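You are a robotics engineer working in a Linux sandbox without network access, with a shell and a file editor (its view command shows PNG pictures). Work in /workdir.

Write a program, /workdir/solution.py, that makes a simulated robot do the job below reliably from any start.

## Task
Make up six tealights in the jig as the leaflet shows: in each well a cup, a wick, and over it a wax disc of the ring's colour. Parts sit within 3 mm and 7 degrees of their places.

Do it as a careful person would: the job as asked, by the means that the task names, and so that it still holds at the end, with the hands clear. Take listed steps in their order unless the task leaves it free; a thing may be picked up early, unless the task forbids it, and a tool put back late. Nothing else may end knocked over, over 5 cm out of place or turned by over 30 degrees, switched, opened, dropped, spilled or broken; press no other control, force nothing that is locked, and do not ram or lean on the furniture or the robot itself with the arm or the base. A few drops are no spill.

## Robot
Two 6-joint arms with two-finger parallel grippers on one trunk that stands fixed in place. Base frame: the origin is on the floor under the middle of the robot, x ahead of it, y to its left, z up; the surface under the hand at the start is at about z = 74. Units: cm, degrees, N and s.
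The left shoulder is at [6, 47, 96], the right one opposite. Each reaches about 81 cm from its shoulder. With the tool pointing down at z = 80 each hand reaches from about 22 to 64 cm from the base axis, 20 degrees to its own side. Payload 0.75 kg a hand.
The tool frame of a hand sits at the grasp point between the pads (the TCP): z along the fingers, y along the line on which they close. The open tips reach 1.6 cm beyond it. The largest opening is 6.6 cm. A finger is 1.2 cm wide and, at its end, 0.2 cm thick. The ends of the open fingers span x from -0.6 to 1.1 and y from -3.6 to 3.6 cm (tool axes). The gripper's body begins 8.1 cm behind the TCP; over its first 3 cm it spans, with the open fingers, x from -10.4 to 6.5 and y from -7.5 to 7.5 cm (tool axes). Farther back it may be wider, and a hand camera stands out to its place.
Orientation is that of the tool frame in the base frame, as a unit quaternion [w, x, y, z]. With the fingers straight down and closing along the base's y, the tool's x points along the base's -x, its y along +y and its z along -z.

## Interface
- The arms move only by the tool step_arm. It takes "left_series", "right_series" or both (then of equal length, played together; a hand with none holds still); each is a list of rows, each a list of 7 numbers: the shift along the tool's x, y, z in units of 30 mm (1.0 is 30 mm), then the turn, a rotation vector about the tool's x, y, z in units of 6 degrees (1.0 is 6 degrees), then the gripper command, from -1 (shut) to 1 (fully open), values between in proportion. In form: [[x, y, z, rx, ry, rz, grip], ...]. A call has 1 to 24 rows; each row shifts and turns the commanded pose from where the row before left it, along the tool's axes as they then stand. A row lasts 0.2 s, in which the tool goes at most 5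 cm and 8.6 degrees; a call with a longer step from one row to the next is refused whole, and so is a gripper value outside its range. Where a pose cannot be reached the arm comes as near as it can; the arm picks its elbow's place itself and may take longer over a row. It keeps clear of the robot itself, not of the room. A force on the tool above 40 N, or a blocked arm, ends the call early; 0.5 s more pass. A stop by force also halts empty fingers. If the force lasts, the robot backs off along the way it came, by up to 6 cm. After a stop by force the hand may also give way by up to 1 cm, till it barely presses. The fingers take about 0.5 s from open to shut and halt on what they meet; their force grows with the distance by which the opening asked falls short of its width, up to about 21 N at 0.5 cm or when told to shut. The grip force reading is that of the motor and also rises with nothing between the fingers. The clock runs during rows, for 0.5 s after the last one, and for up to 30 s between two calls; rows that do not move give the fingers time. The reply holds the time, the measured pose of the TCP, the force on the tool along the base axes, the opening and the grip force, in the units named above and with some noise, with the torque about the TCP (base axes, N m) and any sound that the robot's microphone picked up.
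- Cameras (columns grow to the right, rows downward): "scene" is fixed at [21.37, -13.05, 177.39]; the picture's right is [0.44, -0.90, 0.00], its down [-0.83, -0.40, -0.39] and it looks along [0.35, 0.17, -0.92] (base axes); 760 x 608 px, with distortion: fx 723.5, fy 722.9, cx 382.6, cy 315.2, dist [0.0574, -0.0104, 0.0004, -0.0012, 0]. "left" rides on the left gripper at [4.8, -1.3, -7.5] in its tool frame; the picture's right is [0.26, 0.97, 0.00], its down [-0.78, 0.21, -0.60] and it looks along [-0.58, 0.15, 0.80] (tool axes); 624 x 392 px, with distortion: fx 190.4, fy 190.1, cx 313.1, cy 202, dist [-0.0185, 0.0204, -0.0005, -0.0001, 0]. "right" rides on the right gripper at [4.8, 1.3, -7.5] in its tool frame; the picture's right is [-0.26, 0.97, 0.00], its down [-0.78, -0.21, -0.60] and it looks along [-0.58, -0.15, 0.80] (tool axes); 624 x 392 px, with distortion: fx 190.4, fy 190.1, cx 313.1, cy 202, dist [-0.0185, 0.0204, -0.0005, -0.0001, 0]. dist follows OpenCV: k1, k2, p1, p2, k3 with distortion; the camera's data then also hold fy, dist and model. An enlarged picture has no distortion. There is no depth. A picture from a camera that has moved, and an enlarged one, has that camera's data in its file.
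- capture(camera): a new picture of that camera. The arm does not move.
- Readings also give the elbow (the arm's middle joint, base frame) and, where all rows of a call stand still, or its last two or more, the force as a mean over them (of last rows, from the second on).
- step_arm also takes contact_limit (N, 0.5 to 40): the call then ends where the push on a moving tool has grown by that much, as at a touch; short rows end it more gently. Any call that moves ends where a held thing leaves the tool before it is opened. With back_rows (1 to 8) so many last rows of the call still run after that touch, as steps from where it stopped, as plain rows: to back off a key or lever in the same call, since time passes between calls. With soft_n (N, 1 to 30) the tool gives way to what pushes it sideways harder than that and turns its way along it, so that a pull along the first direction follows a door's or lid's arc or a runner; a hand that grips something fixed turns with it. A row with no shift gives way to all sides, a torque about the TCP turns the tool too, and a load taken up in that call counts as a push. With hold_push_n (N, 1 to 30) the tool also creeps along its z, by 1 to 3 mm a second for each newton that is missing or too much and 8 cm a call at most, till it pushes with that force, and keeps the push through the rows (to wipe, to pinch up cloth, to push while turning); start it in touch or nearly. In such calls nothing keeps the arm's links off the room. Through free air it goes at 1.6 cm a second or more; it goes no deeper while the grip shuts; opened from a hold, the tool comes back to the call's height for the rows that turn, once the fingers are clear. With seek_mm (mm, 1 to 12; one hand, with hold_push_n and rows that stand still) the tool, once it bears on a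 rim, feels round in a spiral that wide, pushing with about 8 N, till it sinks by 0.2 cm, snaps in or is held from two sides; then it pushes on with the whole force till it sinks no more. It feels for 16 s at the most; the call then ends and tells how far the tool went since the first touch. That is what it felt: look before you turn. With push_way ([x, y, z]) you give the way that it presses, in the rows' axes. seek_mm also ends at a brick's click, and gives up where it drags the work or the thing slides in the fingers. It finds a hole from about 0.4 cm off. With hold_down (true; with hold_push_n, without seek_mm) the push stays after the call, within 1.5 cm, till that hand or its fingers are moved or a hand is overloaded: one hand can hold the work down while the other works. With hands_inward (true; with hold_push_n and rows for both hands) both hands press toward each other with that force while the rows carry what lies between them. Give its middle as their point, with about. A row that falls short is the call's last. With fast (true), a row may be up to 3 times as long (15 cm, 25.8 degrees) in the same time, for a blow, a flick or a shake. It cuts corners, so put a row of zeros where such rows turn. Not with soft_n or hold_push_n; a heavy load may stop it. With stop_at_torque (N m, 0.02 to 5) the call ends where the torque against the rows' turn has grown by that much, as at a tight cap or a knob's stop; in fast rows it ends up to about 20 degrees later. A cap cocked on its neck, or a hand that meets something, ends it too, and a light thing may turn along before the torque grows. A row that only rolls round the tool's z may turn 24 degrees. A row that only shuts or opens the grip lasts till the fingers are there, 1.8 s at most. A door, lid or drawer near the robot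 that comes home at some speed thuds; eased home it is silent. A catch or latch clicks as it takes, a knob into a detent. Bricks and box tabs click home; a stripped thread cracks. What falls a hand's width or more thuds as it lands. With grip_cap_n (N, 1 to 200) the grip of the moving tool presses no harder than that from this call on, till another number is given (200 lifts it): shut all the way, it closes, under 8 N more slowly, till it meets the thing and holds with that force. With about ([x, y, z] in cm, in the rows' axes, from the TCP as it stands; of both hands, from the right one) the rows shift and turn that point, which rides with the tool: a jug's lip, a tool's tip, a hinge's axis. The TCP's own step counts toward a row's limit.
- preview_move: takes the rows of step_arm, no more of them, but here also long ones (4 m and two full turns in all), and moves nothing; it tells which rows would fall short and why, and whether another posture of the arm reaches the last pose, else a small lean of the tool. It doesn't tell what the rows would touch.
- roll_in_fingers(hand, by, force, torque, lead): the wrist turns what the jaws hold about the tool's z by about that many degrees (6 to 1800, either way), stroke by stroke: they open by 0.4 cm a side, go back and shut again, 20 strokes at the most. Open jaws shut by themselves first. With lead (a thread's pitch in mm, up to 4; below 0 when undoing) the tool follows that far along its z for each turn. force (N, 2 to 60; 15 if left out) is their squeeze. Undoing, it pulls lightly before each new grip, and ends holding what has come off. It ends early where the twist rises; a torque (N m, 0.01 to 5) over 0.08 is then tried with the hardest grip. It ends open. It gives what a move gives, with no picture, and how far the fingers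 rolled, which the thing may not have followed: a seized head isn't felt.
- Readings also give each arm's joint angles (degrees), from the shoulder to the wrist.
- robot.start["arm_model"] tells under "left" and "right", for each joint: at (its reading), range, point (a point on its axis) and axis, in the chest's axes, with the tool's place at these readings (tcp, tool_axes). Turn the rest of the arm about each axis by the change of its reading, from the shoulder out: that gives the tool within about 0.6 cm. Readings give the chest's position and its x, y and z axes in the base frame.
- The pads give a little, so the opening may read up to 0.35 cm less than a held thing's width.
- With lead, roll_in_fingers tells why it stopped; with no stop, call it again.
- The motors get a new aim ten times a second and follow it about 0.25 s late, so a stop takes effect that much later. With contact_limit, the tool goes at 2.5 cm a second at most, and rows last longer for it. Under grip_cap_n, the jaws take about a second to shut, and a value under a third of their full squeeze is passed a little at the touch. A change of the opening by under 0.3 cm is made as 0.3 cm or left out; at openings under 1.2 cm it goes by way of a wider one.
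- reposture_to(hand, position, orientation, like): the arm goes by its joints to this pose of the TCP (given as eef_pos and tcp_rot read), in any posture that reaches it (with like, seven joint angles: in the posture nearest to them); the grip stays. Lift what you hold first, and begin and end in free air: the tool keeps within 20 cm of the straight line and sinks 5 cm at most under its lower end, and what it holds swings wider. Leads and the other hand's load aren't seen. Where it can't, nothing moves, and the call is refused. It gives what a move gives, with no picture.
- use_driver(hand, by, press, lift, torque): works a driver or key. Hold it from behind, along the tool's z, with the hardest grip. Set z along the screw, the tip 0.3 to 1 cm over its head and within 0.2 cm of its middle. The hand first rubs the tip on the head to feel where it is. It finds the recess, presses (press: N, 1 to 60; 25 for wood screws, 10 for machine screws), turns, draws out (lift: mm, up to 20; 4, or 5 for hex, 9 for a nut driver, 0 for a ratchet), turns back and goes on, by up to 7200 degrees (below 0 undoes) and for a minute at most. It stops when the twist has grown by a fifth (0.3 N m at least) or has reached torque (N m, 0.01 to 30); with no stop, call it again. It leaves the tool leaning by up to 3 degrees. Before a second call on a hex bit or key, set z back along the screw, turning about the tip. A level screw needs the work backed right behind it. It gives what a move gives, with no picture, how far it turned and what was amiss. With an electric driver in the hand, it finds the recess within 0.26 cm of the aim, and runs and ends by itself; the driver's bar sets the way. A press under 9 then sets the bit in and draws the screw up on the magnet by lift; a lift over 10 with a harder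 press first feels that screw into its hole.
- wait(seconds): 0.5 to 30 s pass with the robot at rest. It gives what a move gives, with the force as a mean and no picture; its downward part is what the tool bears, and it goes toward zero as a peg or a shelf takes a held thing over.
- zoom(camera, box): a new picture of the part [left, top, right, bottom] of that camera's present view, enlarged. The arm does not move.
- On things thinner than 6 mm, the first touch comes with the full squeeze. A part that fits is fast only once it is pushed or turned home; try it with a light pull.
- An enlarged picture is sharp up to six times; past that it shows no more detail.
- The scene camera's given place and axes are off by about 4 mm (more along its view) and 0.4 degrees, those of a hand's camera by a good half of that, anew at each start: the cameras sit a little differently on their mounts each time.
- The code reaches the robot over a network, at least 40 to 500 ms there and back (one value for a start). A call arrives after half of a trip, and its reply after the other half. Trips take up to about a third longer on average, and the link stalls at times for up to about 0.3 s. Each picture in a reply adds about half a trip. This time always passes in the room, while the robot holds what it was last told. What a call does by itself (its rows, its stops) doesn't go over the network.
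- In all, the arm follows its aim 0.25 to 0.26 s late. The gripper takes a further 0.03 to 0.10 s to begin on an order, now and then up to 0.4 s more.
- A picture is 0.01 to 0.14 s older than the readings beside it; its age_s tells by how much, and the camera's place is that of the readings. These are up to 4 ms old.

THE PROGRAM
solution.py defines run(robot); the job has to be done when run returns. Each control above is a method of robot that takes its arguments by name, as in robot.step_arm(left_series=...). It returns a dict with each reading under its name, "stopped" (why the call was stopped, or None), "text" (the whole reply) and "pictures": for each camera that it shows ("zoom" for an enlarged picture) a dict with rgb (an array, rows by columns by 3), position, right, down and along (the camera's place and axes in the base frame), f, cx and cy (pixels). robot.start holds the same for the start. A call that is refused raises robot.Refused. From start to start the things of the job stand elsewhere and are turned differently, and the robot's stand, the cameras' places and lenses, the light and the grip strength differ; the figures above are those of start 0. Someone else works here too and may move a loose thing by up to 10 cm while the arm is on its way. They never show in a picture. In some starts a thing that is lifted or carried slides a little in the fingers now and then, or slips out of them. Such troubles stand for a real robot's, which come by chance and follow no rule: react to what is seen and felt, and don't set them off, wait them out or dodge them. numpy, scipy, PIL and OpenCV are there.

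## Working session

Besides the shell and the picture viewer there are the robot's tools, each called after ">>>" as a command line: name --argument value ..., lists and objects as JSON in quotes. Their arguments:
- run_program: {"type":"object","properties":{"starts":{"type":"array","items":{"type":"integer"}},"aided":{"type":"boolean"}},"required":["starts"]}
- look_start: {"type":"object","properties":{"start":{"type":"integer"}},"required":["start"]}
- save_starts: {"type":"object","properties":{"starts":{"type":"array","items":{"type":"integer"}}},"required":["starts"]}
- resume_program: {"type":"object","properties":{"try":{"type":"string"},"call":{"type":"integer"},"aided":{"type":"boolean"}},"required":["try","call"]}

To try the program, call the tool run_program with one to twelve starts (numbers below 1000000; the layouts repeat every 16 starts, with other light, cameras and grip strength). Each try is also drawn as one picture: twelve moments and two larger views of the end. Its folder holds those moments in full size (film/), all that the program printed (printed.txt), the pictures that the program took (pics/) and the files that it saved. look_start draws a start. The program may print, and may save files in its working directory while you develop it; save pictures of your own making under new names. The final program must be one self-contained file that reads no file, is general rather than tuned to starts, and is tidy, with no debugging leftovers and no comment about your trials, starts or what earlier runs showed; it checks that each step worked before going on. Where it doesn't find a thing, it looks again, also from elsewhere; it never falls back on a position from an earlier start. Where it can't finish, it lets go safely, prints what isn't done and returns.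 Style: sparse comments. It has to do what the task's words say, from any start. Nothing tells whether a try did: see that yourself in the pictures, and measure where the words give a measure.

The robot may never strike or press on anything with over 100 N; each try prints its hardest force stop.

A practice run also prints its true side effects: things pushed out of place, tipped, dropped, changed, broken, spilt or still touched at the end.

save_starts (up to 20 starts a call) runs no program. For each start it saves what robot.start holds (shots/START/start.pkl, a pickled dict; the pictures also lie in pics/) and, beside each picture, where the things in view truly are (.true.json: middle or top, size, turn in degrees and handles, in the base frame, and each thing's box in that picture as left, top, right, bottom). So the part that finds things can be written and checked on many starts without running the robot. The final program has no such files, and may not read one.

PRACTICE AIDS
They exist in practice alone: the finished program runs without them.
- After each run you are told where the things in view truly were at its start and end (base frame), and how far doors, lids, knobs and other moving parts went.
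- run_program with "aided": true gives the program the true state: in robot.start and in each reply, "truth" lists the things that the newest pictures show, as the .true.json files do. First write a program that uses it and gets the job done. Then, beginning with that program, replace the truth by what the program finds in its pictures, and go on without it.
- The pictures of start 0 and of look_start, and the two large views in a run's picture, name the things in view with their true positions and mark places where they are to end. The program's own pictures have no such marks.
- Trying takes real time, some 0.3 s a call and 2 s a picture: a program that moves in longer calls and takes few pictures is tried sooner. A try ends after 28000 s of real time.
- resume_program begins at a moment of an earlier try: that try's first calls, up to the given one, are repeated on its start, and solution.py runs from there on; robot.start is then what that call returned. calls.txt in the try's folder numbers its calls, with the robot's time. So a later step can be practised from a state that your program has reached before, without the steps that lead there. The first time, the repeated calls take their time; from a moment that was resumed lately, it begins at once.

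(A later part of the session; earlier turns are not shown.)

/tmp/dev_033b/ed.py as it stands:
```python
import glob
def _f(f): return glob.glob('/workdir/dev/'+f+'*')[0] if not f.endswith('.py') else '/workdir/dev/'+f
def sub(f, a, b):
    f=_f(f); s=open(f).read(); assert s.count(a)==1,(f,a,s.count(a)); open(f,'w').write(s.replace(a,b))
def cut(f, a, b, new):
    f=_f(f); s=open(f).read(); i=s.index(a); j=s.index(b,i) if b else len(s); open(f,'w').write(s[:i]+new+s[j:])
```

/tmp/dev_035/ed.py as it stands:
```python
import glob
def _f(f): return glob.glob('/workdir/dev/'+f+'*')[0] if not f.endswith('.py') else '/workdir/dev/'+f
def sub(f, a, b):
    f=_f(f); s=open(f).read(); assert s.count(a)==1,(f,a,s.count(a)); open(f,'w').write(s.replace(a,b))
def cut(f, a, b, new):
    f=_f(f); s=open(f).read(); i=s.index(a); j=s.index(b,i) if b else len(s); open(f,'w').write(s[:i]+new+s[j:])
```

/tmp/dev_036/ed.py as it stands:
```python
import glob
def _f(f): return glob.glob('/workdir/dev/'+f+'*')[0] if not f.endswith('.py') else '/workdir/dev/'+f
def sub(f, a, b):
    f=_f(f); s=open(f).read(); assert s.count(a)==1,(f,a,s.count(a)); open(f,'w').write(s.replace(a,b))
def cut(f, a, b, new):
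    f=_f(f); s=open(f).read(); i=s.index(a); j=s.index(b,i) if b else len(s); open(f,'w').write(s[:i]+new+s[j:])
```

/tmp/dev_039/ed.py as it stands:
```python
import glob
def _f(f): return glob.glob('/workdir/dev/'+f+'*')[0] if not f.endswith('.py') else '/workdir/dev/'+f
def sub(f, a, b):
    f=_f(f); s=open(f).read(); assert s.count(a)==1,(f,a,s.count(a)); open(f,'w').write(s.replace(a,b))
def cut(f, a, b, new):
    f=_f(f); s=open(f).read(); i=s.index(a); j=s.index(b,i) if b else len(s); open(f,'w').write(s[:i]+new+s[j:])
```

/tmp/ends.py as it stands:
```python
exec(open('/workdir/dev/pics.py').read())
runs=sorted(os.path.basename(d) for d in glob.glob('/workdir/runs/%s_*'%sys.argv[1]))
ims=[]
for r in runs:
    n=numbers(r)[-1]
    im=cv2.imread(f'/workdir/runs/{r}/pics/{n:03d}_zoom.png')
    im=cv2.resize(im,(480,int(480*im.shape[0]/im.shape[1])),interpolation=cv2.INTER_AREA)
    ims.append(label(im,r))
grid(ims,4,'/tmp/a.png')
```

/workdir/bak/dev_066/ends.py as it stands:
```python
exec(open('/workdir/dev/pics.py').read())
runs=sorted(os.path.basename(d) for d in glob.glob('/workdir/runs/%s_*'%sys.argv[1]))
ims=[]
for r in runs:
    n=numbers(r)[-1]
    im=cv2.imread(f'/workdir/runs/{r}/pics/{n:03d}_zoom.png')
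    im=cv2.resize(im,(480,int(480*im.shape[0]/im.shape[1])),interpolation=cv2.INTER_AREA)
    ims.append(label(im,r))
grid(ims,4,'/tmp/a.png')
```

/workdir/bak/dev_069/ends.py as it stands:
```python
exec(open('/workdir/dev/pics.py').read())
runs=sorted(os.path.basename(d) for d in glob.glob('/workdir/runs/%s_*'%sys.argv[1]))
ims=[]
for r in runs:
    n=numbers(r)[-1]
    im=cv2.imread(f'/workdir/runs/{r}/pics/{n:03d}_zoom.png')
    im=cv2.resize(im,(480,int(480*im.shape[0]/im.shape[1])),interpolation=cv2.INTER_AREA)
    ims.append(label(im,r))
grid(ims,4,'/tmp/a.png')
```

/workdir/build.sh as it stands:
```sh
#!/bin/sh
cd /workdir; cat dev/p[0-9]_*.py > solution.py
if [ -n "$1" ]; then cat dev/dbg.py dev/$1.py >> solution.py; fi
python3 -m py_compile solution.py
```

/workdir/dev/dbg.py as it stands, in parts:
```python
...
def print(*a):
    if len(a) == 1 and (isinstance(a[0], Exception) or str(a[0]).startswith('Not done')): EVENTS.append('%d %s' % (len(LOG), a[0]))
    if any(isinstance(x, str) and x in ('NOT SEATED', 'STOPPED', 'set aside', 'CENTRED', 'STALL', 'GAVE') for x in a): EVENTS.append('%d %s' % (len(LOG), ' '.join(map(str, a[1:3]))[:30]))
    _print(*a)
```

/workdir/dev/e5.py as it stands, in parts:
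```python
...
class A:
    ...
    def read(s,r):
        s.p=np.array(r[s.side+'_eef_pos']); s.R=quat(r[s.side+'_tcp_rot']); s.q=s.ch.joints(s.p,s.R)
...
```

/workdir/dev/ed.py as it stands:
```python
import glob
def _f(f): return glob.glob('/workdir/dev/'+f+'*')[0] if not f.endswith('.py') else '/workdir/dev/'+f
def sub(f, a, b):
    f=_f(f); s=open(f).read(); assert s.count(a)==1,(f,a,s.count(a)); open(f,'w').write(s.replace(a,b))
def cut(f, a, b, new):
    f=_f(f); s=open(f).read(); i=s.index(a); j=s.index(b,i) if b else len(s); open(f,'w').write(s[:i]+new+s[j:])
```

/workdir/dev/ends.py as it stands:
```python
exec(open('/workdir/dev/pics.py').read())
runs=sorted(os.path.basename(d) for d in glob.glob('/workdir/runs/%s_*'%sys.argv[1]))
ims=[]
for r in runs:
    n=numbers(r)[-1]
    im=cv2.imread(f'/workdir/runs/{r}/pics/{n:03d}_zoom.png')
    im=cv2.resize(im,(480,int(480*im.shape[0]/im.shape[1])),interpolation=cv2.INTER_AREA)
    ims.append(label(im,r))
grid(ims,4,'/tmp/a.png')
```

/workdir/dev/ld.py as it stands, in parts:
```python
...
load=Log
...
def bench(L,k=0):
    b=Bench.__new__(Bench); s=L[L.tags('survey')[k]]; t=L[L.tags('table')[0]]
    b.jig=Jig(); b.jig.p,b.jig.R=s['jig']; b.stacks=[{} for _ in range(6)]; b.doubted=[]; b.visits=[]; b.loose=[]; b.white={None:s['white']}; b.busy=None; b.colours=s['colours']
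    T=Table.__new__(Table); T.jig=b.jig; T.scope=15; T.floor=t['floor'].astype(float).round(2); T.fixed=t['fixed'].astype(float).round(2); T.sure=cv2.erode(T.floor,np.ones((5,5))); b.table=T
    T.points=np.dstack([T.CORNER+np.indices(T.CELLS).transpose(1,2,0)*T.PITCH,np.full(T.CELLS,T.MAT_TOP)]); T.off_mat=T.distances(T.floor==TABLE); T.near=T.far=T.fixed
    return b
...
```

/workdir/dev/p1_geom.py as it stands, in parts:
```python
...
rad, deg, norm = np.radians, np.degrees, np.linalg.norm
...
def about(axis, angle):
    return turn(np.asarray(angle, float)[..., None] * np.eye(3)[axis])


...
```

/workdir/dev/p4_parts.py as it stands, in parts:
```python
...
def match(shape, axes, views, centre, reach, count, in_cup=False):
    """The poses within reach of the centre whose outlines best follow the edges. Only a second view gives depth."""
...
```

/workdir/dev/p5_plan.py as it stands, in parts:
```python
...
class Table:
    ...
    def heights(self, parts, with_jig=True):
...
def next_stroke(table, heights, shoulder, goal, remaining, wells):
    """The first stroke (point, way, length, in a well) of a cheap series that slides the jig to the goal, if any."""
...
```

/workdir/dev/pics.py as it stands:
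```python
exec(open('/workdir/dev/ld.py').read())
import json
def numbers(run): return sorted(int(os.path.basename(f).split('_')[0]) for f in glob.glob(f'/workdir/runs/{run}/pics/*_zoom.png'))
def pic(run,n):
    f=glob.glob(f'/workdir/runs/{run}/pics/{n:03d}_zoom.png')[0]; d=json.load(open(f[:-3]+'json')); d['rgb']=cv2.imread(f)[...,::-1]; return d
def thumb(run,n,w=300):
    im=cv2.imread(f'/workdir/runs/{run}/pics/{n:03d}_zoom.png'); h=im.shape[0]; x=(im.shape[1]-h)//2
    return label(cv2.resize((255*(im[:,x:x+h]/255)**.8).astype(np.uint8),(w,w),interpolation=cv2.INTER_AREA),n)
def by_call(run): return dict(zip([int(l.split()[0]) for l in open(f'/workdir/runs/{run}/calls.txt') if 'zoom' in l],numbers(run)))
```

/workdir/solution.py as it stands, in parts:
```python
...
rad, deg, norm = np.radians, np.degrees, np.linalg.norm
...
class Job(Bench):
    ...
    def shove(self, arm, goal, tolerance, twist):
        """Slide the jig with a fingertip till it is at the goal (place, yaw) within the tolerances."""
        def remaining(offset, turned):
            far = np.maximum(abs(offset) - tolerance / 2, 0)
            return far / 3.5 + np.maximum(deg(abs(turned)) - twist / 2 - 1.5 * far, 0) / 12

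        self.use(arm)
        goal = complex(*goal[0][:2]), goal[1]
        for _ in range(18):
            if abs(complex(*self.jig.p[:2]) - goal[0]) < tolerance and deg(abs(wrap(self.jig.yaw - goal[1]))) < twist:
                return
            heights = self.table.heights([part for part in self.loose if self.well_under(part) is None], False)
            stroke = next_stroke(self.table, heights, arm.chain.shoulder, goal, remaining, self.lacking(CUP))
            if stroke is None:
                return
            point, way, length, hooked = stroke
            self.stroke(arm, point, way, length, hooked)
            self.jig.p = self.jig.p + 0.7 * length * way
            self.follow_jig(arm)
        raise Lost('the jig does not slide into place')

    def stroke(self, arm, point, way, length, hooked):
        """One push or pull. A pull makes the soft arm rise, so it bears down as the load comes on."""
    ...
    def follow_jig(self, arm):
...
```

```bash
cd /workdir && cat > /tmp/q2.py <<'E'
exec(open('/workdir/dev/ld.py').read())
L=load('066_start112'); b=bench(L,0)
def rem(tolerance,twist):
    def remaining(offset, turned):
        far = np.maximum(abs(offset) - tolerance / 2, 0)
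        return far / 3.5 + np.maximum(deg(abs(turned)) - twist / 2 - 1.5 * far, 0) / 12
    return remaining
for p,yaw in (((27.46,5.11),-35),((27,3.88),-30),((27.3,2.64),-25),((29.3,1.16),-18)):
    b.jig.p,b.jig.R=np.r_[p,76.2],about(2,rad(yaw))
    print(p,yaw,next_stroke(b.table,b.table.heights([],False),np.array([6,47,96.]),(33+0j,rad(-31)),rem(2.6,20),[0,2,3,4,5]))
    print('   home',next_stroke(b.table,b.table.heights([],False),np.array([6,47,96.]),(51.5+10.4j,rad(-31)),rem(1.8,10),[]))
# how far did strokes of each length really go?
import re
rows=[]
for f in glob.glob('/workdir/runs/06[5-8]*/printed.txt'):
    S=[l for l in open(f) if re.match(r'\s*\d+\s+\d+ stroke',l)]
    N=[[float(x) for x in re.findall(r'-?\d+\.?\d*',l)] for l in S]
    for l,a,c in zip(S,N,N[1:]):
        if c[1]-a[1]>40: continue
        local=(complex(*a[2:4])-complex(*a[8:10]))*np.exp(-1j*rad(a[11])); after=complex(*c[8:10])+local*np.exp(1j*rad(c[11]))
        rows.append(('True' in l,a[7],((after-complex(*a[2:4]))*complex(a[5],-a[6])).real))
R=np.array(rows)
for h in (0,1):
    for n in np.unique(R[:,1]):
        x=R[(R[:,0]==h)&(R[:,1]==n),2]
        if len(x): print(h,n,len(x),np.percentile(x,[0,50,100]))
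E
timeout 200 python3 /tmp/q2.py; python3 - <<'E'
import pickle
d=pickle.load(open('/workdir/shots/0/start.pkl','rb')); print(d['arm_model']['left'].keys() if hasattr(d['arm_model']['left'],'keys') else '')
E
grep -n "shoulder" dev/p1_geom.py | head -3
```

```text
(27.46, 5.11) -35 (array([36.45,  5.1 , 76.2 ]), array([0.84, 0.54, 0.  ]), np.float64(0.75), np.True_)
   home None
(27, 3.88) -30 (array([33.  , -1.76, 76.2 ]), array([0.97, 0.26, 0.  ]), np.float64(0.75), np.True_)
   home None
(27.3, 2.64) -25 (array([36.56,  3.53, 76.2 ]), array([0.94, 0.34, 0.  ]), np.float64(1.5), np.True_)
   home None
(29.3, 1.16) -18 (array([38.38,  3.17, 76.2 ]), array([0.89, 0.45, 0.  ]), np.float64(0.75), np.True_)
   home None
0 1.5 2 [1.06 1.11 1.15]
0 2.25 3 [1.71 1.78 2.19]
0 3.0 3 [2.24 2.61 2.92]
0 3.75 8 [3.15 3.31 3.75]
0 4.5 7 [3.77 4.14 4.46]
0 5.25 14 [2.71 5.06 5.78]
0 6.0 67 [2.68 5.68 6.64]
1 3.75 1 [4.09 4.09 4.09]
1 4.5 1 [3.95 3.95 3.95]
1 5.25 9 [-0.18  4.95  6.62]
1 6.0 71 [-9.67  5.8   6.43]
dict_keys(['at', 'range', 'point', 'axis', 'slides', 'tcp', 'tool_axes'])
59:    """Waist, shoulder, elbow, forearm roll, wrist pitch and tool roll of one arm."""
66:        self.shoulder = point[1]
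75:        elbow = self.shoulder + self.upper * (waist @ about(1, -q[..., 1]))[..., 0]
```

```bash
cd /workdir && cat > /tmp/e.py <<'E'
exec(open('/workdir/dev/ed.py').read())
sub('p7_do','''        goal = complex(*goal[0][:2]), goal[1]
''','''        goal, shortest = (complex(*goal[0][:2]), goal[1]), 0
''')
sub('p7_do','''            point, way, length, hooked = stroke
''','''            point, way, length, hooked = stroke
            length, before = max(length, shortest), self.jig.wells
''')
sub('p7_do','''            self.follow_jig(arm)
        raise''','''            self.follow_jig(arm)
            if norm(self.jig.wells - before, axis=1).max() < 0.6:  # the give of the arm has swallowed the stroke
                shortest = min(length + 1, 3)
        raise''')
E
python3 /tmp/e.py && awk 'length>120 {print FILENAME": "FNR}' dev/p?_*.py; ./build.sh && python3 -c "import solution" && diff bak/final_069.py solution.py
```

```text
1534c1534
<         goal = complex(*goal[0][:2]), goal[1]
---
>         goal, shortest = (complex(*goal[0][:2]), goal[1]), 0
1542a1543
>             length, before = max(length, shortest), self.jig.wells
1545a1547,1548
>             if norm(self.jig.wells - before, axis=1).max() < 0.6:  # the give of the arm has swallowed the stroke
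>                 shortest = min(length + 1, 3)
```

>>> run_program --starts '[128,129,130,131,132,133,134,135,136,137,138,139]'

```text
start 128: the program ran to its end; ended at 1706 s after 923 calls; force stops 0; side effects: none; picture: runs/070_start128/film.png
truly, at the start (base frame, cm): tealight jig middle [51.5, 10.4, 75.1], turned 149.0 degrees; tealight cup middle [49.9, 42.9, 75.6], turned -16.0 degrees; wick middle [51.6, 28.5, 76.6], turned 142.0 degrees; cream wax disc middle [65.7, -9.0, 75.5], turned -43.0 degrees; tealight cup middle [68.1, 40.0, 75.4], turned 56.0 degrees; wick middle [59.3, 34.8, 76.6], turned -136.0 degrees; red wax disc middle [68.6, -26.6, 75.2], turned -125.0 degrees; tealight cup middle [47.3, 27.0, 75.6], turned 90.0 degrees; wick middle [62.1, 30.3, 76.6], turned 153.0 degrees; green wax disc middle [53.2, -26.4, 75.5], turned 153.0 degrees; tealight cup middle [56.3, 46.0, 75.3], turned -52.0 degrees; wick middle [59.0, -12.1, 76.6], turned 144.0 degrees; red wax disc middle [60.5, -26.9, 75.5], turned 160.0 degrees; tealight cup middle [67.9, 28.3, 75.5], turned 71.0 degrees; wick middle [56.6, -9.0, 76.6], turned -58.0 degrees; green wax disc middle [51.9, -7.9, 75.5], turned 34.0 degrees
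truly, at the end (base frame, cm): tealight jig middle [50.4, 10.3, 75.1], turned 140.0 degrees; tealight cup middle [47.4, 17.0, 76.3], turned -82.0 degrees; wick middle [47.4, 17.0, 77.4], turned 104.0 degrees; cream wax disc middle [57.5, 8.5, 76.3], turned -57.0 degrees; tealight cup middle [53.3, 3.5, 76.3], turned -46.0 degrees; wick middle [43.3, 11.9, 77.4], turned -149.0 degrees; red wax disc middle [52.4, 12.8, 76.3], turned -32.0 degrees; tealight cup middle [43.3, 12.0, 76.3], turned 45.0 degrees; wick middle [52.4, 12.8, 77.4], turned 109.0 degrees; green wax disc middle [48.2, 7.7, 76.3], turned -180.0 degrees; tealight cup middle [52.5, 12.8, 76.3], turned -129.0 degrees; wick middle [57.5, 8.5, 77.4], turned 160.0 degrees; red wax disc middle [53.2, 3.5, 76.3], turned -151.0 degrees; tealight cup middle [57.6, 8.6, 76.3], turned -35.0 degrees; wick middle [48.3, 7.8, 77.4], turned -45.0 degrees; green wax disc middle [47.4, 17.0, 76.3], turned 55.0 degrees
no cup there

start 129: the program ran to its end; ended at 1711 s after 968 calls; force stops 0; side effects: none; picture: runs/070_start129/film.png
truly, at the start (base frame, cm): tealight jig middle [53.5, 3.0, 75.1], turned -90.0 degrees; tealight cup middle [48.4, 41.4, 75.3], turned -42.0 degrees; wick middle [68.5, 19.0, 75.7], turned 135.0 degrees; cream wax disc middle [66.9, -20.2, 75.5], turned -146.0 degrees; tealight cup middle [40.5, 17.5, 75.3], turned 85.0 degrees; wick middle [49.0, 21.9, 76.6], turned -37.0 degrees; red wax disc middle [55.4, -11.3, 75.3], turned 118.0 degrees; tealight cup middle [58.7, 41.4, 75.3], turned 176.0 degrees; wick middle [61.7, 36.2, 76.6], turned -13.0 degrees; green wax disc middle [54.5, -30.0, 75.5], turned -90.0 degrees; tealight cup middle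 [67.3, 39.4, 75.6], turned -118.0 degrees; wick middle [49.6, -13.9, 76.6], turned 138.0 degrees; red wax disc middle [41.4, -11.5, 75.2], turned -23.0 degrees; tealight cup middle [55.6, 35.5, 75.6], turned 101.0 degrees; wick middle [57.3, -23.1, 76.6], turned 32.0 degrees; green wax disc middle [67.5, -10.6, 75.1], turned -51.0 degrees
truly, at the end (base frame, cm): tealight jig middle [52.2, 4.2, 75.1], turned -91.0 degrees; tealight cup middle [49.0, 10.9, 76.3], turned -139.0 degrees; wick middle [55.3, 4.2, 77.4], turned 102.0 degrees; cream wax disc middle [49.0, 10.8, 76.3], turned -168.0 degrees; tealight cup middle [55.6, 10.7, 76.3], turned 66.0 degrees; wick middle [48.9, 10.8, 77.4], turned -76.0 degrees; red wax disc middle [55.5, 10.7, 76.3], turned 105.0 degrees; tealight cup middle [55.3, -2.4, 76.3], turned 86.0 degrees; wick middle [55.5, 10.7, 77.4], turned -73.0 degrees; green wax disc middle [48.7, -2.2, 76.3], turned -58.0 degrees; tealight cup middle [48.9, 4.3, 76.3], turned 163.0 degrees; wick middle [48.8, 4.3, 77.4], turned 157.0 degrees; red wax disc middle [48.8, 4.3, 76.3], turned -69.0 degrees; tealight cup middle [55.4, 4.2, 76.3], turned 44.0 degrees; wick middle [55.2, -2.4, 77.4], turned 82.0 degrees; green wax disc middle [55.4, 4.1, 76.3], turned 12.0 degrees

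start 130: the program ran to its end; ended at 1715 s after 989 calls; force stops 0; side effects: none; picture: runs/070_start130/film.png
truly, at the start (base frame, cm): tealight jig middle [53.5, -2.0, 75.1], turned -90.0 degrees; tealight cup middle [64.8, 26.1, 75.6], turned 158.0 degrees; wick middle [54.6, 11.7, 75.7], turned 0.0 degrees; cream wax disc middle [47.9, -18.2, 75.5], turned 171.0 degrees; tealight cup middle [49.9, 34.1, 75.6], turned -154.0 degrees; wick middle [45.7, 12.1, 75.7], turned 140.0 degrees; red wax disc middle [41.2, -16.4, 75.1], turned 50.0 degrees; tealight cup middle [67.2, 15.7, 75.6], turned -44.0 degrees; wick middle [54.0, 27.6, 76.6], turned 61.0 degrees; green wax disc middle [61.7, -37.6, 75.5], turned 35.0 degrees; tealight cup middle [59.0, 33.1, 75.6], turned 140.0 degrees; wick middle [50.0, -23.5, 76.6], turned 48.0 degrees; red wax disc middle [68.6, -27.5, 75.2], turned -42.0 degrees; tealight cup middle [48.5, 22.7, 75.6], turned -170.0 degrees; wick middle [58.7, -22.2, 76.6], turned 95.0 degrees; green wax disc middle [61.4, -30.8, 75.5], turned 83.0 degrees
truly, at the end (base frame, cm): tealight jig middle [52.6, -3.4, 75.1], turned -92.0 degrees; tealight cup middle [49.0, -9.8, 76.3], turned 110.0 degrees; wick middle [55.7, -3.5, 77.4], turned -30.0 degrees; cream wax disc middle [55.5, -10.1, 76.3], turned -144.0 degrees; tealight cup middle [49.4, 3.3, 76.3], turned 156.0 degrees; wick middle [55.9, 3.1, 77.4], turned 132.0 degrees; red wax disc middle [49.1, -3.3, 76.3], turned 28.0 degrees; tealight cup middle [55.6, -10.1, 76.3], turned -77.0 degrees; wick middle [49.3, 3.2, 77.4], turned 38.0 degrees; green wax disc middle [49.0, -9.8, 76.3], turned 110.0 degrees; tealight cup middle [49.2, -3.3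, 76.3], turned 88.0 degrees; wick middle [55.5, -10.1, 77.4], turned 84.0 degrees; red wax disc middle [55.9, 3.1, 76.3], turned 19.0 degrees; tealight cup middle [56.0, 3.1, 76.3], turned 168.0 degrees; wick middle [49.1, -3.3, 77.4], turned 137.0 degrees; green wax disc middle [55.7, -3.5, 76.3], turned 131.0 degrees
the disc has swung in the fingers

start 131: the program ran to its end; ended at 1689 s after 1000 calls; force stops 0; side effects: none; picture: runs/070_start131/film.png
truly, at the start (base frame, cm): tealight jig middle [56.7, -4.0, 75.1], turned 180.0 degrees; tealight cup middle [45.8, 30.9, 75.6], turned -90.0 degrees; wick middle [65.8, 37.2, 74.4], turned -148.0 degrees; cream wax disc middle [58.2, -20.0, 75.5], turned 164.0 degrees; tealight cup middle [41.5, 11.9, 75.3], turned -83.0 degrees; wick middle [66.8, 10.8, 74.4], turned -146.0 degrees; red wax disc middle [49.0, -21.1, 75.5], turned -92.0 degrees; tealight cup middle [62.0, 12.3, 75.4], turned 71.0 degrees; wick middle [60.1, 34.2, 76.6], turned 172.0 degrees; green wax disc middle [55.5, -31.1, 75.5], turned -100.0 degrees; tealight cup middle [55.7, 32.2, 75.6], turned 10.0 degrees; wick middle [59.7, -28.7, 76.6], turned 174.0 degrees; red wax disc middle [63.1, -34.2, 75.5], turned -113.0 degrees; tealight cup middle [66.7, 28.0, 75.6], turned 53.0 degrees; wick middle [66.1, -39.1, 76.6], turned 109.0 degrees; green wax disc middle [66.9, -17.4, 75.3], turned 14.0 degrees
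truly, at the end (base frame, cm): tealight jig middle [55.8, -4.8, 75.1], turned 179.0 degrees; tealight cup middle [49.3, -1.4, 76.3], turned -127.0 degrees; wick middle [55.8, -1.6, 77.4], turned -94.0 degrees; cream wax disc middle [62.4, -1.7, 76.3], turned -155.0 degrees; tealight cup middle [55.8, -1.6, 76.3], turned -69.0 degrees; wick middle [62.3, -1.7, 77.4], turned -29.0 degrees; red wax disc middle [62.3, -8.2, 76.3], turned -66.0 degrees; tealight cup middle [62.3, -8.2, 76.3], turned 73.0 degrees; wick middle [49.2, -1.5, 77.4], turned 158.0 degrees; green wax disc middle [55.6, -8.1, 76.3], turned -62.0 degrees; tealight cup middle [49.1, -8.0, 76.3], turned -34.0 degrees; wick middle [49.0, -8.0, 77.4], turned -168.0 degrees; red wax disc middle [55.8, -1.6, 76.3], turned -64.0 degrees; tealight cup middle [55.7, -8.1, 76.3], turned 22.0 degrees; wick middle [55.6, -8.1, 77.4], turned 166.0 degrees; green wax disc middle [49.2, -1.5, 76.3], turned 98.0 degrees

start 132: the program ran to its end; ended at 1903 s after 1038 calls; force stops 0; side effects: none; picture: runs/070_start132/film.png
truly, at the start (base frame, cm): tealight jig middle [46.2, -2.8, 75.1], turned -2.0 degrees; tealight cup middle [48.0, 40.9, 75.4], turned 144.0 degrees; wick middle [68.6, 37.9, 75.7], turned 162.0 degrees; cream wax disc middle [54.7, -23.3, 75.5], turned -88.0 degrees; tealight cup middle [47.3, 29.0, 75.6], turned 90.0 degrees; wick middle [62.8, 16.6, 75.7], turned 167.0 degrees; red wax disc middle [46.2, -17.4, 75.5], turned -167.0 degrees; tealight cup middle [47.3, 22.0, 75.6], turned 90.0 degrees; wick middle [59.3, 34.1, 76.6], turned 164.0 degrees; green wax disc middle [58.7, -30.1, 75.5], turned 114.0 degrees; tealight cup middle [64.2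, 34.3, 75.6], turned 73.0 degrees; wick middle [62.5, -25.6, 76.6], turned -175.0 degrees; red wax disc middle [67.3, -32.4, 75.5], turned -131.0 degrees; tealight cup middle [60.0, 28.1, 75.6], turned -16.0 degrees; wick middle [48.7, -29.6, 76.6], turned -155.0 degrees; green wax disc middle [52.6, -14.8, 75.5], turned 112.0 degrees
truly, at the end (base frame, cm): tealight jig middle [46.0, -2.2, 75.1], turned -8.0 degrees; tealight cup middle [39.9, 2.0, 76.3], turned 35.0 degrees; wick middle [46.3, 0.9, 77.4], turned 101.0 degrees; cream wax disc middle [52.9, 0.0, 76.3], turned -63.0 degrees; tealight cup middle [46.4, 1.0, 76.3], turned 37.0 degrees; wick middle [52.9, 0.0, 77.4], turned 133.0 degrees; red wax disc middle [45.4, -5.5, 76.3], turned -155.0 degrees; tealight cup middle [39.0, -4.5, 76.3], turned 44.0 degrees; wick middle [39.9, 1.9, 77.4], turned 157.0 degrees; green wax disc middle [51.9, -6.4, 76.3], turned 144.0 degrees; tealight cup middle [52.0, -6.4, 76.3], turned 16.0 degrees; wick middle [45.4, -5.5, 77.4], turned -145.0 degrees; red wax disc middle [40.0, 2.0, 76.3], turned -129.0 degrees; tealight cup middle [52.9, 0.1, 76.3], turned -55.0 degrees; wick middle [38.9, -4.5, 77.4], turned -161.0 degrees; green wax disc middle [46.4, 0.9, 76.3], turned 149.0 degrees
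the left hand is held up

start 133: the program ran to its end; ended at 1645 s after 1024 calls; force stops 0; side effects: none; picture: runs/070_start133/film.png
truly, at the start (base frame, cm): tealight jig middle [46.5, 0.7, 75.1], turned 5.0 degrees; tealight cup middle [61.7, 40.4, 75.2], turned 11.0 degrees; wick middle [67.5, 41.2, 74.4], turned 9.0 degrees; cream wax disc middle [67.9, -16.7, 75.2], turned 48.0 degrees; tealight cup middle [62.2, 32.0, 75.6], turned 170.0 degrees; wick middle [47.9, 23.5, 76.6], turned -34.0 degrees; red wax disc middle [41.5, -10.6, 75.2], turned -84.0 degrees; tealight cup middle [68.3, 30.2, 75.6], turned 168.0 degrees; wick middle [46.3, 34.2, 76.6], turned 87.0 degrees; green wax disc middle [57.9, -32.3, 75.5], turned 33.0 degrees; tealight cup middle [48.1, 16.9, 75.6], turned 76.0 degrees; wick middle [68.7, -23.9, 75.7], turned -12.0 degrees; red wax disc middle [52.0, -21.2, 75.5], turned 38.0 degrees; tealight cup middle [61.6, 16.3, 75.5], turned 4.0 degrees; wick middle [46.9, -26.1, 76.6], turned 13.0 degrees; green wax disc middle [60.5, -13.0, 75.5], turned -5.0 degrees
truly, at the end (base frame, cm): tealight jig middle [45.2, 1.3, 75.1], turned 13.0 degrees; tealight cup middle [39.4, -3.3, 76.3], turned -72.0 degrees; wick middle [50.8, 6.0, 77.4], turned 75.0 degrees; cream wax disc middle [50.8, 6.0, 76.3], turned 173.0 degrees; tealight cup middle [50.9, 6.0, 76.3], turned 164.0 degrees; wick middle [44.3, 4.5, 77.4], turned -48.0 degrees; red wax disc middle [45.8, -1.8, 76.3], turned -110.0 degrees; tealight cup middle [52.3, -0.4, 76.3], turned 109.0 degrees; wick middle [37.9, 3.1, 77.4], turned 81.0 degrees; green wax disc middle [52.2, -0.4, 76.3], turned 77.0 degrees; tealight cup middle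 [44.4, 4.5, 76.3], turned 57.0 degrees; wick middle [52.2, -0.4, 77.4], turned 40.0 degrees; red wax disc middle [38.0, 3.0, 76.3], turned 50.0 degrees; tealight cup middle [45.8, -1.8, 76.3], turned 12.0 degrees; wick middle [45.8, -1.8, 77.4], turned 53.0 degrees; green wax disc middle [44.4, 4.5, 76.3], turned 80.0 degrees
the disc has swung in the fingers

start 134: the program ran to its end; ended at 1546 s after 964 calls; force stops 0; side effects: none; picture: runs/070_start134/film.png
truly, at the start (base frame, cm): tealight jig middle [58.6, -3.3, 75.1], turned 164.0 degrees; tealight cup middle [68.8, 32.5, 75.3], turned 72.0 degrees; wick middle [53.5, 33.7, 76.6], turned 178.0 degrees; cream wax disc middle [68.6, -28.3, 75.4], turned 147.0 degrees; tealight cup middle [48.0, 26.6, 75.6], turned -62.0 degrees; wick middle [47.3, 34.0, 76.6], turned -34.0 degrees; red wax disc middle [48.7, -19.9, 75.5], turned -95.0 degrees; tealight cup middle [47.3, 17.0, 75.6], turned 90.0 degrees; wick middle [56.4, 19.5, 76.6], turned -167.0 degrees; green wax disc middle [68.9, -34.2, 75.1], turned -172.0 degrees; tealight cup middle [57.5, 36.0, 75.3], turned 97.0 degrees; wick middle [67.0, -23.7, 76.6], turned 172.0 degrees; red wax disc middle [60.7, -25.4, 75.5], turned -176.0 degrees; tealight cup middle [40.7, 12.3, 75.3], turned 138.0 degrees; wick middle [60.9, -31.5, 76.6], turned -160.0 degrees; green wax disc middle [61.0, -16.5, 75.3], turned 110.0 degrees
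truly, at the end (base frame, cm): tealight jig middle [57.0, -4.0, 75.1], turned 159.0 degrees; tealight cup middle [61.9, -9.4, 76.3], turned 47.0 degrees; wick middle [49.7, -4.7, 77.4], turned 165.0 degrees; cream wax disc middle [64.2, -3.3, 76.3], turned -60.0 degrees; tealight cup middle [52.0, 1.4, 76.3], turned -105.0 degrees; wick middle [51.9, 1.4, 77.4], turned -64.0 degrees; red wax disc middle [61.9, -9.4, 76.3], turned -28.0 degrees; tealight cup middle [58.2, -0.9, 76.3], turned 75.0 degrees; wick middle [58.1, -0.9, 77.4], turned 162.0 degrees; green wax disc middle [52.0, 1.4, 76.3], turned -45.0 degrees; tealight cup middle [55.8, -7.0, 76.3], turned 31.0 degrees; wick middle [64.2, -3.3, 77.4], turned -146.0 degrees; red wax disc middle [58.1, -0.9, 76.3], turned -127.0 degrees; tealight cup middle [49.7, -4.7, 76.3], turned 150.0 degrees; wick middle [61.9, -9.4, 77.4], turned -125.0 degrees; green wax disc middle [55.8, -7.0, 76.3], turned 75.0 degrees

start 135: the program ran to its end; ended at 1549 s after 894 calls; force stops 0; side effects: none; picture: runs/070_start135/film.png
truly, at the start (base frame, cm): tealight jig middle [53.5, -2.0, 75.1], turned -90.0 degrees; tealight cup middle [46.4, 35.1, 75.6], turned 153.0 degrees; wick middle [51.7, 12.0, 75.7], turned -125.0 degrees; cream wax disc middle [54.5, -17.3, 75.5], turned -47.0 degrees; tealight cup middle [47.1, 26.5, 75.6], turned 143.0 degrees; wick middle [57.5, 11.9, 75.7], turned 123.0 degrees; red wax disc middle [47.4, -16.7, 75.5], turned -167.0 degrees; tealight cup middle [60.7, 33.3, 75.6], turned 66.0 degrees; wick middle [47.3, 11.6, 74.4], turned -177.0 degrees; green wax disc middle [68.4, -22.8, 75.5], turned 80.0 degrees; tealight cup middle [53.5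, 32.1, 75.6], turned 89.0 degrees; wick middle [63.6, -16.9, 76.6], turned 14.0 degrees; red wax disc middle [58.7, -35.6, 75.5], turned 99.0 degrees; tealight cup middle [67.0, 20.4, 75.4], turned -91.0 degrees; wick middle [59.3, -15.5, 76.6], turned -35.0 degrees; green wax disc middle [49.8, -28.6, 75.5], turned 1.0 degrees
truly, at the end (base frame, cm): tealight jig middle [52.8, -2.9, 75.1], turned -89.0 degrees; tealight cup middle [49.4, 3.7, 76.3], turned 129.0 degrees; wick middle [55.8, 3.8, 77.4], turned -150.0 degrees; cream wax disc middle [49.3, 3.6, 76.3], turned 0.0 degrees; tealight cup middle [55.9, 3.8, 76.3], turned 114.0 degrees; wick middle [49.4, -2.8, 77.4], turned 105.0 degrees; red wax disc middle [49.4, -2.9, 76.3], turned -145.0 degrees; tealight cup middle [56.0, -2.8, 76.3], turned 37.0 degrees; wick middle [49.3, 3.6, 77.4], turned 138.0 degrees; green wax disc middle [56.0, -2.9, 76.3], turned 118.0 degrees; tealight cup middle [49.4, -2.9, 76.3], turned 34.0 degrees; wick middle [55.9, -2.8, 77.4], turned 38.0 degrees; red wax disc middle [55.9, 3.7, 76.3], turned 140.0 degrees; tealight cup middle [49.5, -9.5, 76.3], turned 173.0 degrees; wick middle [56.0, -9.4, 77.4], turned -14.0 degrees; green wax disc middle [49.5, -9.4, 76.3], turned 44.0 degrees

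start 136: the program ran to its end; ended at 1348 s after 858 calls; force stops 0; side effects: none; picture: runs/070_start136/film.png
truly, at the start (base frame, cm): tealight jig middle [48.5, 4.8, 75.1], turned 139.0 degrees; tealight cup middle [47.3, 36.0, 75.6], turned 90.0 degrees; wick middle [64.6, 33.1, 76.6], turned 88.0 degrees; cream wax disc middle [62.5, -19.4, 75.5], turned -161.0 degrees; tealight cup middle [47.3, 29.0, 75.6], turned 90.0 degrees; wick middle [53.2, 21.5, 76.6], turned -69.0 degrees; red wax disc middle [61.2, -30.9, 75.5], turned 145.0 degrees; tealight cup middle [47.3, 22.0, 75.6], turned 90.0 degrees; wick middle [53.1, 36.5, 76.6], turned -110.0 degrees; green wax disc middle [48.3, -23.8, 75.5], turned -166.0 degrees; tealight cup middle [66.7, 21.3, 75.6], turned -143.0 degrees; wick middle [68.4, -29.6, 75.7], turned 122.0 degrees; red wax disc middle [55.3, -26.9, 75.5], turned -154.0 degrees; tealight cup middle [58.4, 41.6, 75.2], turned -70.0 degrees; wick middle [65.5, -24.5, 76.6], turned -55.0 degrees; green wax disc middle [53.0, -11.2, 75.2], turned -31.0 degrees
truly, at the end (base frame, cm): tealight jig middle [47.7, 4.2, 75.1], turned 135.0 degrees; tealight cup middle [45.3, 11.1, 76.3], turned 23.0 degrees; wick middle [49.9, 6.5, 77.4], turned 32.0 degrees; cream wax disc middle [54.6, 1.8, 76.3], turned -141.0 degrees; tealight cup middle [40.7, 6.4, 76.3], turned 45.0 degrees; wick middle [40.7, 6.3, 77.4], turned -105.0 degrees; red wax disc middle [50.0, 6.5, 76.3], turned 178.0 degrees; tealight cup middle [50.0, 6.5, 76.3], turned 59.0 degrees; wick middle [45.2, 11.0, 77.4], turned -171.0 degrees; green wax disc middle [45.3, 1.7, 76.3], turned -153.0 degrees; tealight cup middle [50.1, -2.8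, 76.3], turned 164.0 degrees; wick middle [54.6, 1.8, 77.4], turned 156.0 degrees; red wax disc middle [50.0, -2.8, 76.3], turned -143.0 degrees; tealight cup middle [54.7, 1.9, 76.3], turned -141.0 degrees; wick middle [45.3, 1.7, 77.4], turned -22.0 degrees; green wax disc middle [45.3, 11.0, 76.3], turned -22.0 degrees

start 137: the program ran to its end; ended at 1576 s after 952 calls; force stops 0; side effects: none; picture: runs/070_start137/film.png
truly, at the start (base frame, cm): tealight jig middle [49.8, -3.2, 75.1], turned -98.0 degrees; tealight cup middle [54.1, 30.7, 75.6], turned -68.0 degrees; wick middle [60.0, 11.7, 75.7], turned 143.0 degrees; cream wax disc middle [47.0, -20.0, 75.5], turned -69.0 degrees; tealight cup middle [65.6, 12.5, 75.3], turned -27.0 degrees; wick middle [65.0, 27.6, 76.6], turned -150.0 degrees; red wax disc middle [66.8, -34.6, 75.5], turned 99.0 degrees; tealight cup middle [43.5, 12.4, 75.4], turned 86.0 degrees; wick middle [58.3, 38.1, 74.4], turned -171.0 degrees; green wax disc middle [57.2, -33.3, 75.5], turned 128.0 degrees; tealight cup middle [57.9, 19.1, 75.6], turned 74.0 degrees; wick middle [66.3, -26.8, 76.6], turned -180.0 degrees; red wax disc middle [47.3, -35.0, 75.5], turned -90.0 degrees; tealight cup middle [63.0, 35.4, 75.6], turned 156.0 degrees; wick middle [59.5, -40.6, 75.8], turned 2.0 degrees; green wax disc middle [57.4, -24.0, 75.5], turned 72.0 degrees
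truly, at the end (base frame, cm): tealight jig middle [49.7, -4.4, 75.1], turned -96.0 degrees; tealight cup middle [47.0, 2.5, 76.3], turned -110.0 degrees; wick middle [53.5, 1.8, 77.4], turned 129.0 degrees; cream wax disc middle [47.0, 2.4, 76.3], turned -21.0 degrees; tealight cup middle [52.2, -11.3, 76.3], turned -11.0 degrees; wick middle [46.3, -4.1, 77.4], turned 178.0 degrees; red wax disc middle [53.5, 1.8, 76.3], turned 155.0 degrees; tealight cup middle [46.3, -4.1, 76.3], turned 117.0 degrees; wick middle [47.0, 2.4, 77.4], turned -97.0 degrees; green wax disc middle [45.6, -10.5, 76.3], turned 170.0 degrees; tealight cup middle [52.9, -4.8, 76.3], turned 62.0 degrees; wick middle [52.2, -11.3, 77.4], turned -146.0 degrees; red wax disc middle [46.3, -4.0, 76.3], turned -34.0 degrees; tealight cup middle [53.6, 1.8, 76.3], turned 97.0 degrees; wick middle [45.6, -10.5, 77.4], turned -87.0 degrees; green wax disc middle [52.8, -4.8, 76.3], turned 118.0 degrees
the hand camera does not find the jig
the wick is not in the fingers as it was

start 138: the program ran to its end; ended at 1537 s after 923 calls; force stops 0; side effects: none; picture: runs/070_start138/film.png
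truly, at the start (base frame, cm): tealight jig middle [57.7, -7.4, 75.1], turned -176.0 degrees; tealight cup middle [66.5, 16.2, 75.6], turned 21.0 degrees; wick middle [68.4, 32.2, 75.7], turned 2.0 degrees; cream wax disc middle [55.8, -37.0, 75.5], turned 174.0 degrees; tealight cup middle [61.0, 35.7, 75.4], turned -12.0 degrees; wick middle [59.5, 23.7, 76.6], turned -177.0 degrees; red wax disc middle [58.6, -26.7, 75.5], turned -101.0 degrees; tealight cup middle [43.1, 11.8, 75.3], turned -43.0 degrees; wick middle [66.4, 27.9, 76.6], turned 63.0 degrees; green wax disc middle [66.2, -23.7, 75.5], turned 159.0 degrees; tealight cup middle [53.0, 30.0, 75.6], turned -99.0 degrees; wick middle [65.8, -18.1, 76.6], turned 144.0 degrees; red wax disc middle [49.0, -37.5, 75.5], turned 154.0 degrees; tealight cup middle [54.6, 17.6, 75.6], turned 126.0 degrees; wick middle [65.6, -33.2, 76.6], turned 73.0 degrees; green wax disc middle [49.2, -19.3, 75.5], turned -136.0 degrees
truly, at the end (base frame, cm): tealight jig middle [57.5, -8.0, 75.1], turned 176.0 degrees; tealight cup middle [63.8, -11.7, 76.3], turned -2.0 degrees; wick middle [64.1, -5.2, 77.4], turned -42.0 degrees; cream wax disc middle [64.1, -5.2, 76.3], turned -144.0 degrees; tealight cup middle [50.6, -10.8, 76.3], turned -117.0 degrees; wick middle [51.0, -4.5, 77.4], turned 107.0 degrees; red wax disc middle [57.6, -4.8, 76.3], turned -70.0 degrees; tealight cup middle [64.2, -5.2, 76.3], turned -33.0 degrees; wick middle [57.5, -4.8, 77.4], turned 2.0 degrees; green wax disc middle [51.0, -4.5, 76.3], turned -122.0 degrees; tealight cup middle [57.6, -4.8, 76.3], turned -153.0 degrees; wick middle [63.7, -11.7, 77.4], turned 155.0 degrees; red wax disc middle [63.7, -11.7, 76.3], turned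 172.0 degrees; tealight cup middle [57.2, -11.3, 76.3], turned 70.0 degrees; wick middle [57.1, -11.2, 77.4], turned 106.0 degrees; green wax disc middle [57.2, -11.3, 76.3], turned -115.0 degrees

start 139: the program ran to its end; ended at 1797 s after 1039 calls; force stops 0; side effects: none; picture: runs/070_start139/film.png
truly, at the start (base frame, cm): tealight jig middle [46.9, 4.4, 75.1], turned -84.0 degrees; tealight cup middle [46.5, 21.7, 75.6], turned -3.0 degrees; wick middle [68.8, 26.7, 75.7], turned 149.0 degrees; cream wax disc middle [60.5, -27.3, 75.5], turned 70.0 degrees; tealight cup middle [67.4, 21.6, 75.5], turned 128.0 degrees; wick middle [53.5, 23.5, 76.6], turned -164.0 degrees; red wax disc middle [66.7, -18.4, 75.5], turned 105.0 degrees; tealight cup middle [59.3, 33.1, 75.6], turned 86.0 degrees; wick middle [69.3, 32.1, 74.4], turned 79.0 degrees; green wax disc middle [57.6, -21.7, 75.5], turned -88.0 degrees; tealight cup middle [57.8, 38.8, 75.6], turned 79.0 degrees; wick middle [65.0, -8.5, 74.4], turned 2.0 degrees; red wax disc middle [48.4, -28.5, 75.5], turned -6.0 degrees; tealight cup middle [66.6, 37.5, 75.6], turned -148.0 degrees; wick middle [45.2, -9.3, 74.4], turned -175.0 degrees; green wax disc middle [51.8, -12.4, 75.5], turned 168.0 degrees
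truly, at the end (base frame, cm): tealight jig middle [47.3, 4.2, 75.1], turned -89.0 degrees; tealight cup middle [43.9, 10.7, 76.3], turned -31.0 degrees; wick middle [44.0, 4.1, 77.4], turned 101.0 degrees; cream wax disc middle [43.9, 10.6, 76.3], turned 122.0 degrees; tealight cup middle [50.7, -2.4, 76.3], turned 70.0 degrees; wick middle [43.8, 10.7, 77.4], turned 167.0 degrees; red wax disc middle [50.4, 10.8, 76.3], turned -143.0 degrees; tealight cup middle [44.0, 4.1, 76.3], turned 25.0 degrees; wick middle [50.4, 10.8, 77.4], turned -74.0 degrees; green wax disc middle [50.5, 4.3, 76.3], turned -59.0 degrees; tealight cup middle [50.5, 10.8, 76.3], turned 23.0 degrees; wick middle [50.5, 4.2, 77.4], turned 65.0 degrees; red wax disc middle [43.9, 4.1, 76.3], turned 33.0 degrees; tealight cup middle [44.1, -2.5, 76.3], turned 142.0 degrees; wick middle [44.0, -2.4, 77.4], turned -122.0 degrees; green wax disc middle [44.0, -2.4, 76.3], turned -156.0 degrees
```

```bash
cd /workdir && cmp solution.py runs/070_start139/solution.py && echo SAME; python3 dev/ends.py 070; ls -la /tmp/a.png; ls runs | tail -15; wc -l solution.py; grep -n "open(\|imwrite\|pickle\|truth" solution.py
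```

```text
SAME
-rw-r--r-- 1 agent agent 3142464 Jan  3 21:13 /tmp/a.png
069_start126
069_start127
069_start128
070_start128
070_start129
070_start130
070_start131
070_start132
070_start133
070_start134
070_start135
070_start136
070_start137
070_start138
070_start139
1948 solution.py
```

View /tmp/a.png

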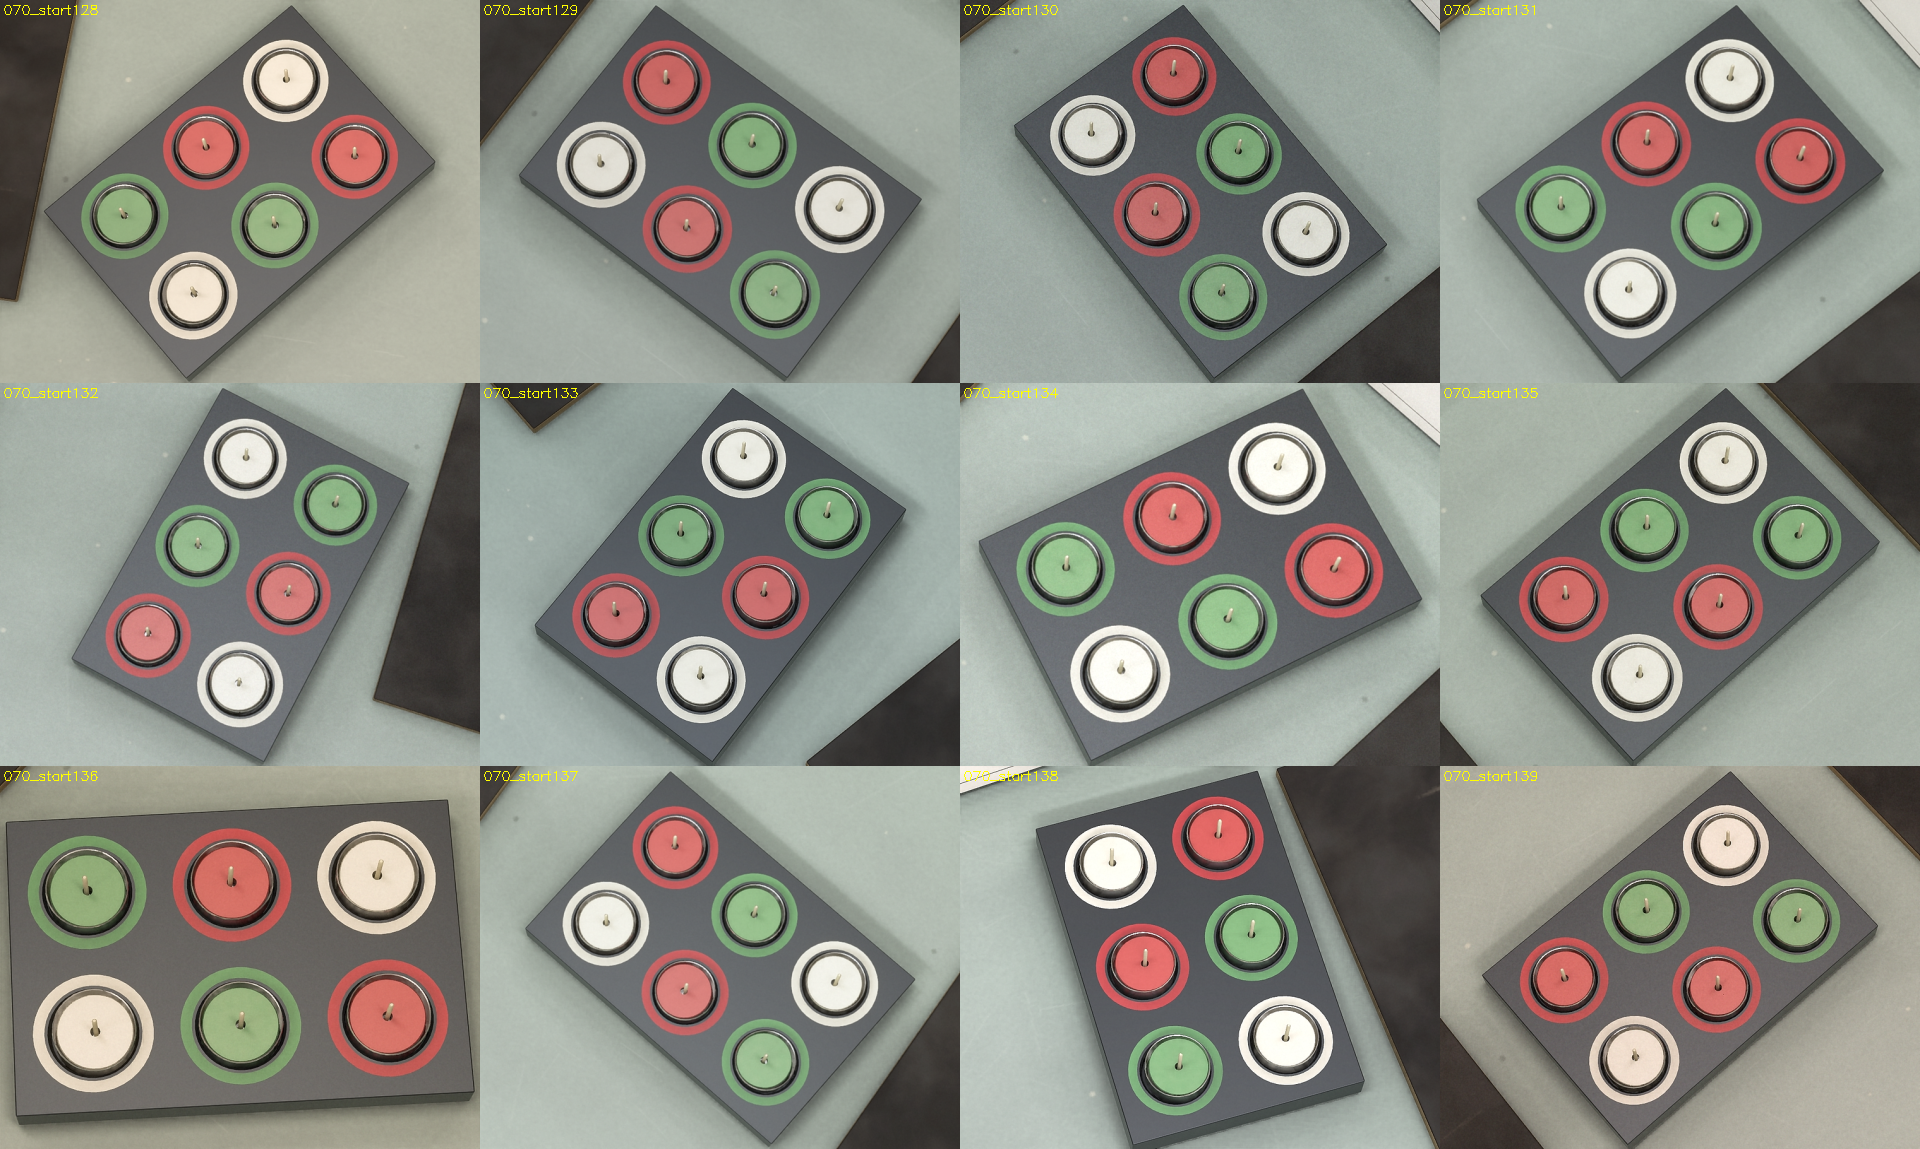

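```bash
cd /workdir && for d in runs/070_start*; do echo "== $d"; cat $d/printed.txt | head -20; done
```

```text
== runs/070_start128
no cup there
== runs/070_start129
== runs/070_start130
the disc has swung in the fingers
== runs/070_start131
== runs/070_start132
the left hand is held up
== runs/070_start133
the disc has swung in the fingers
== runs/070_start134
== runs/070_start135
== runs/070_start136
== runs/070_start137
the hand camera does not find the jig
the wick is not in the fingers as it was
== runs/070_start138
== runs/070_start139
```

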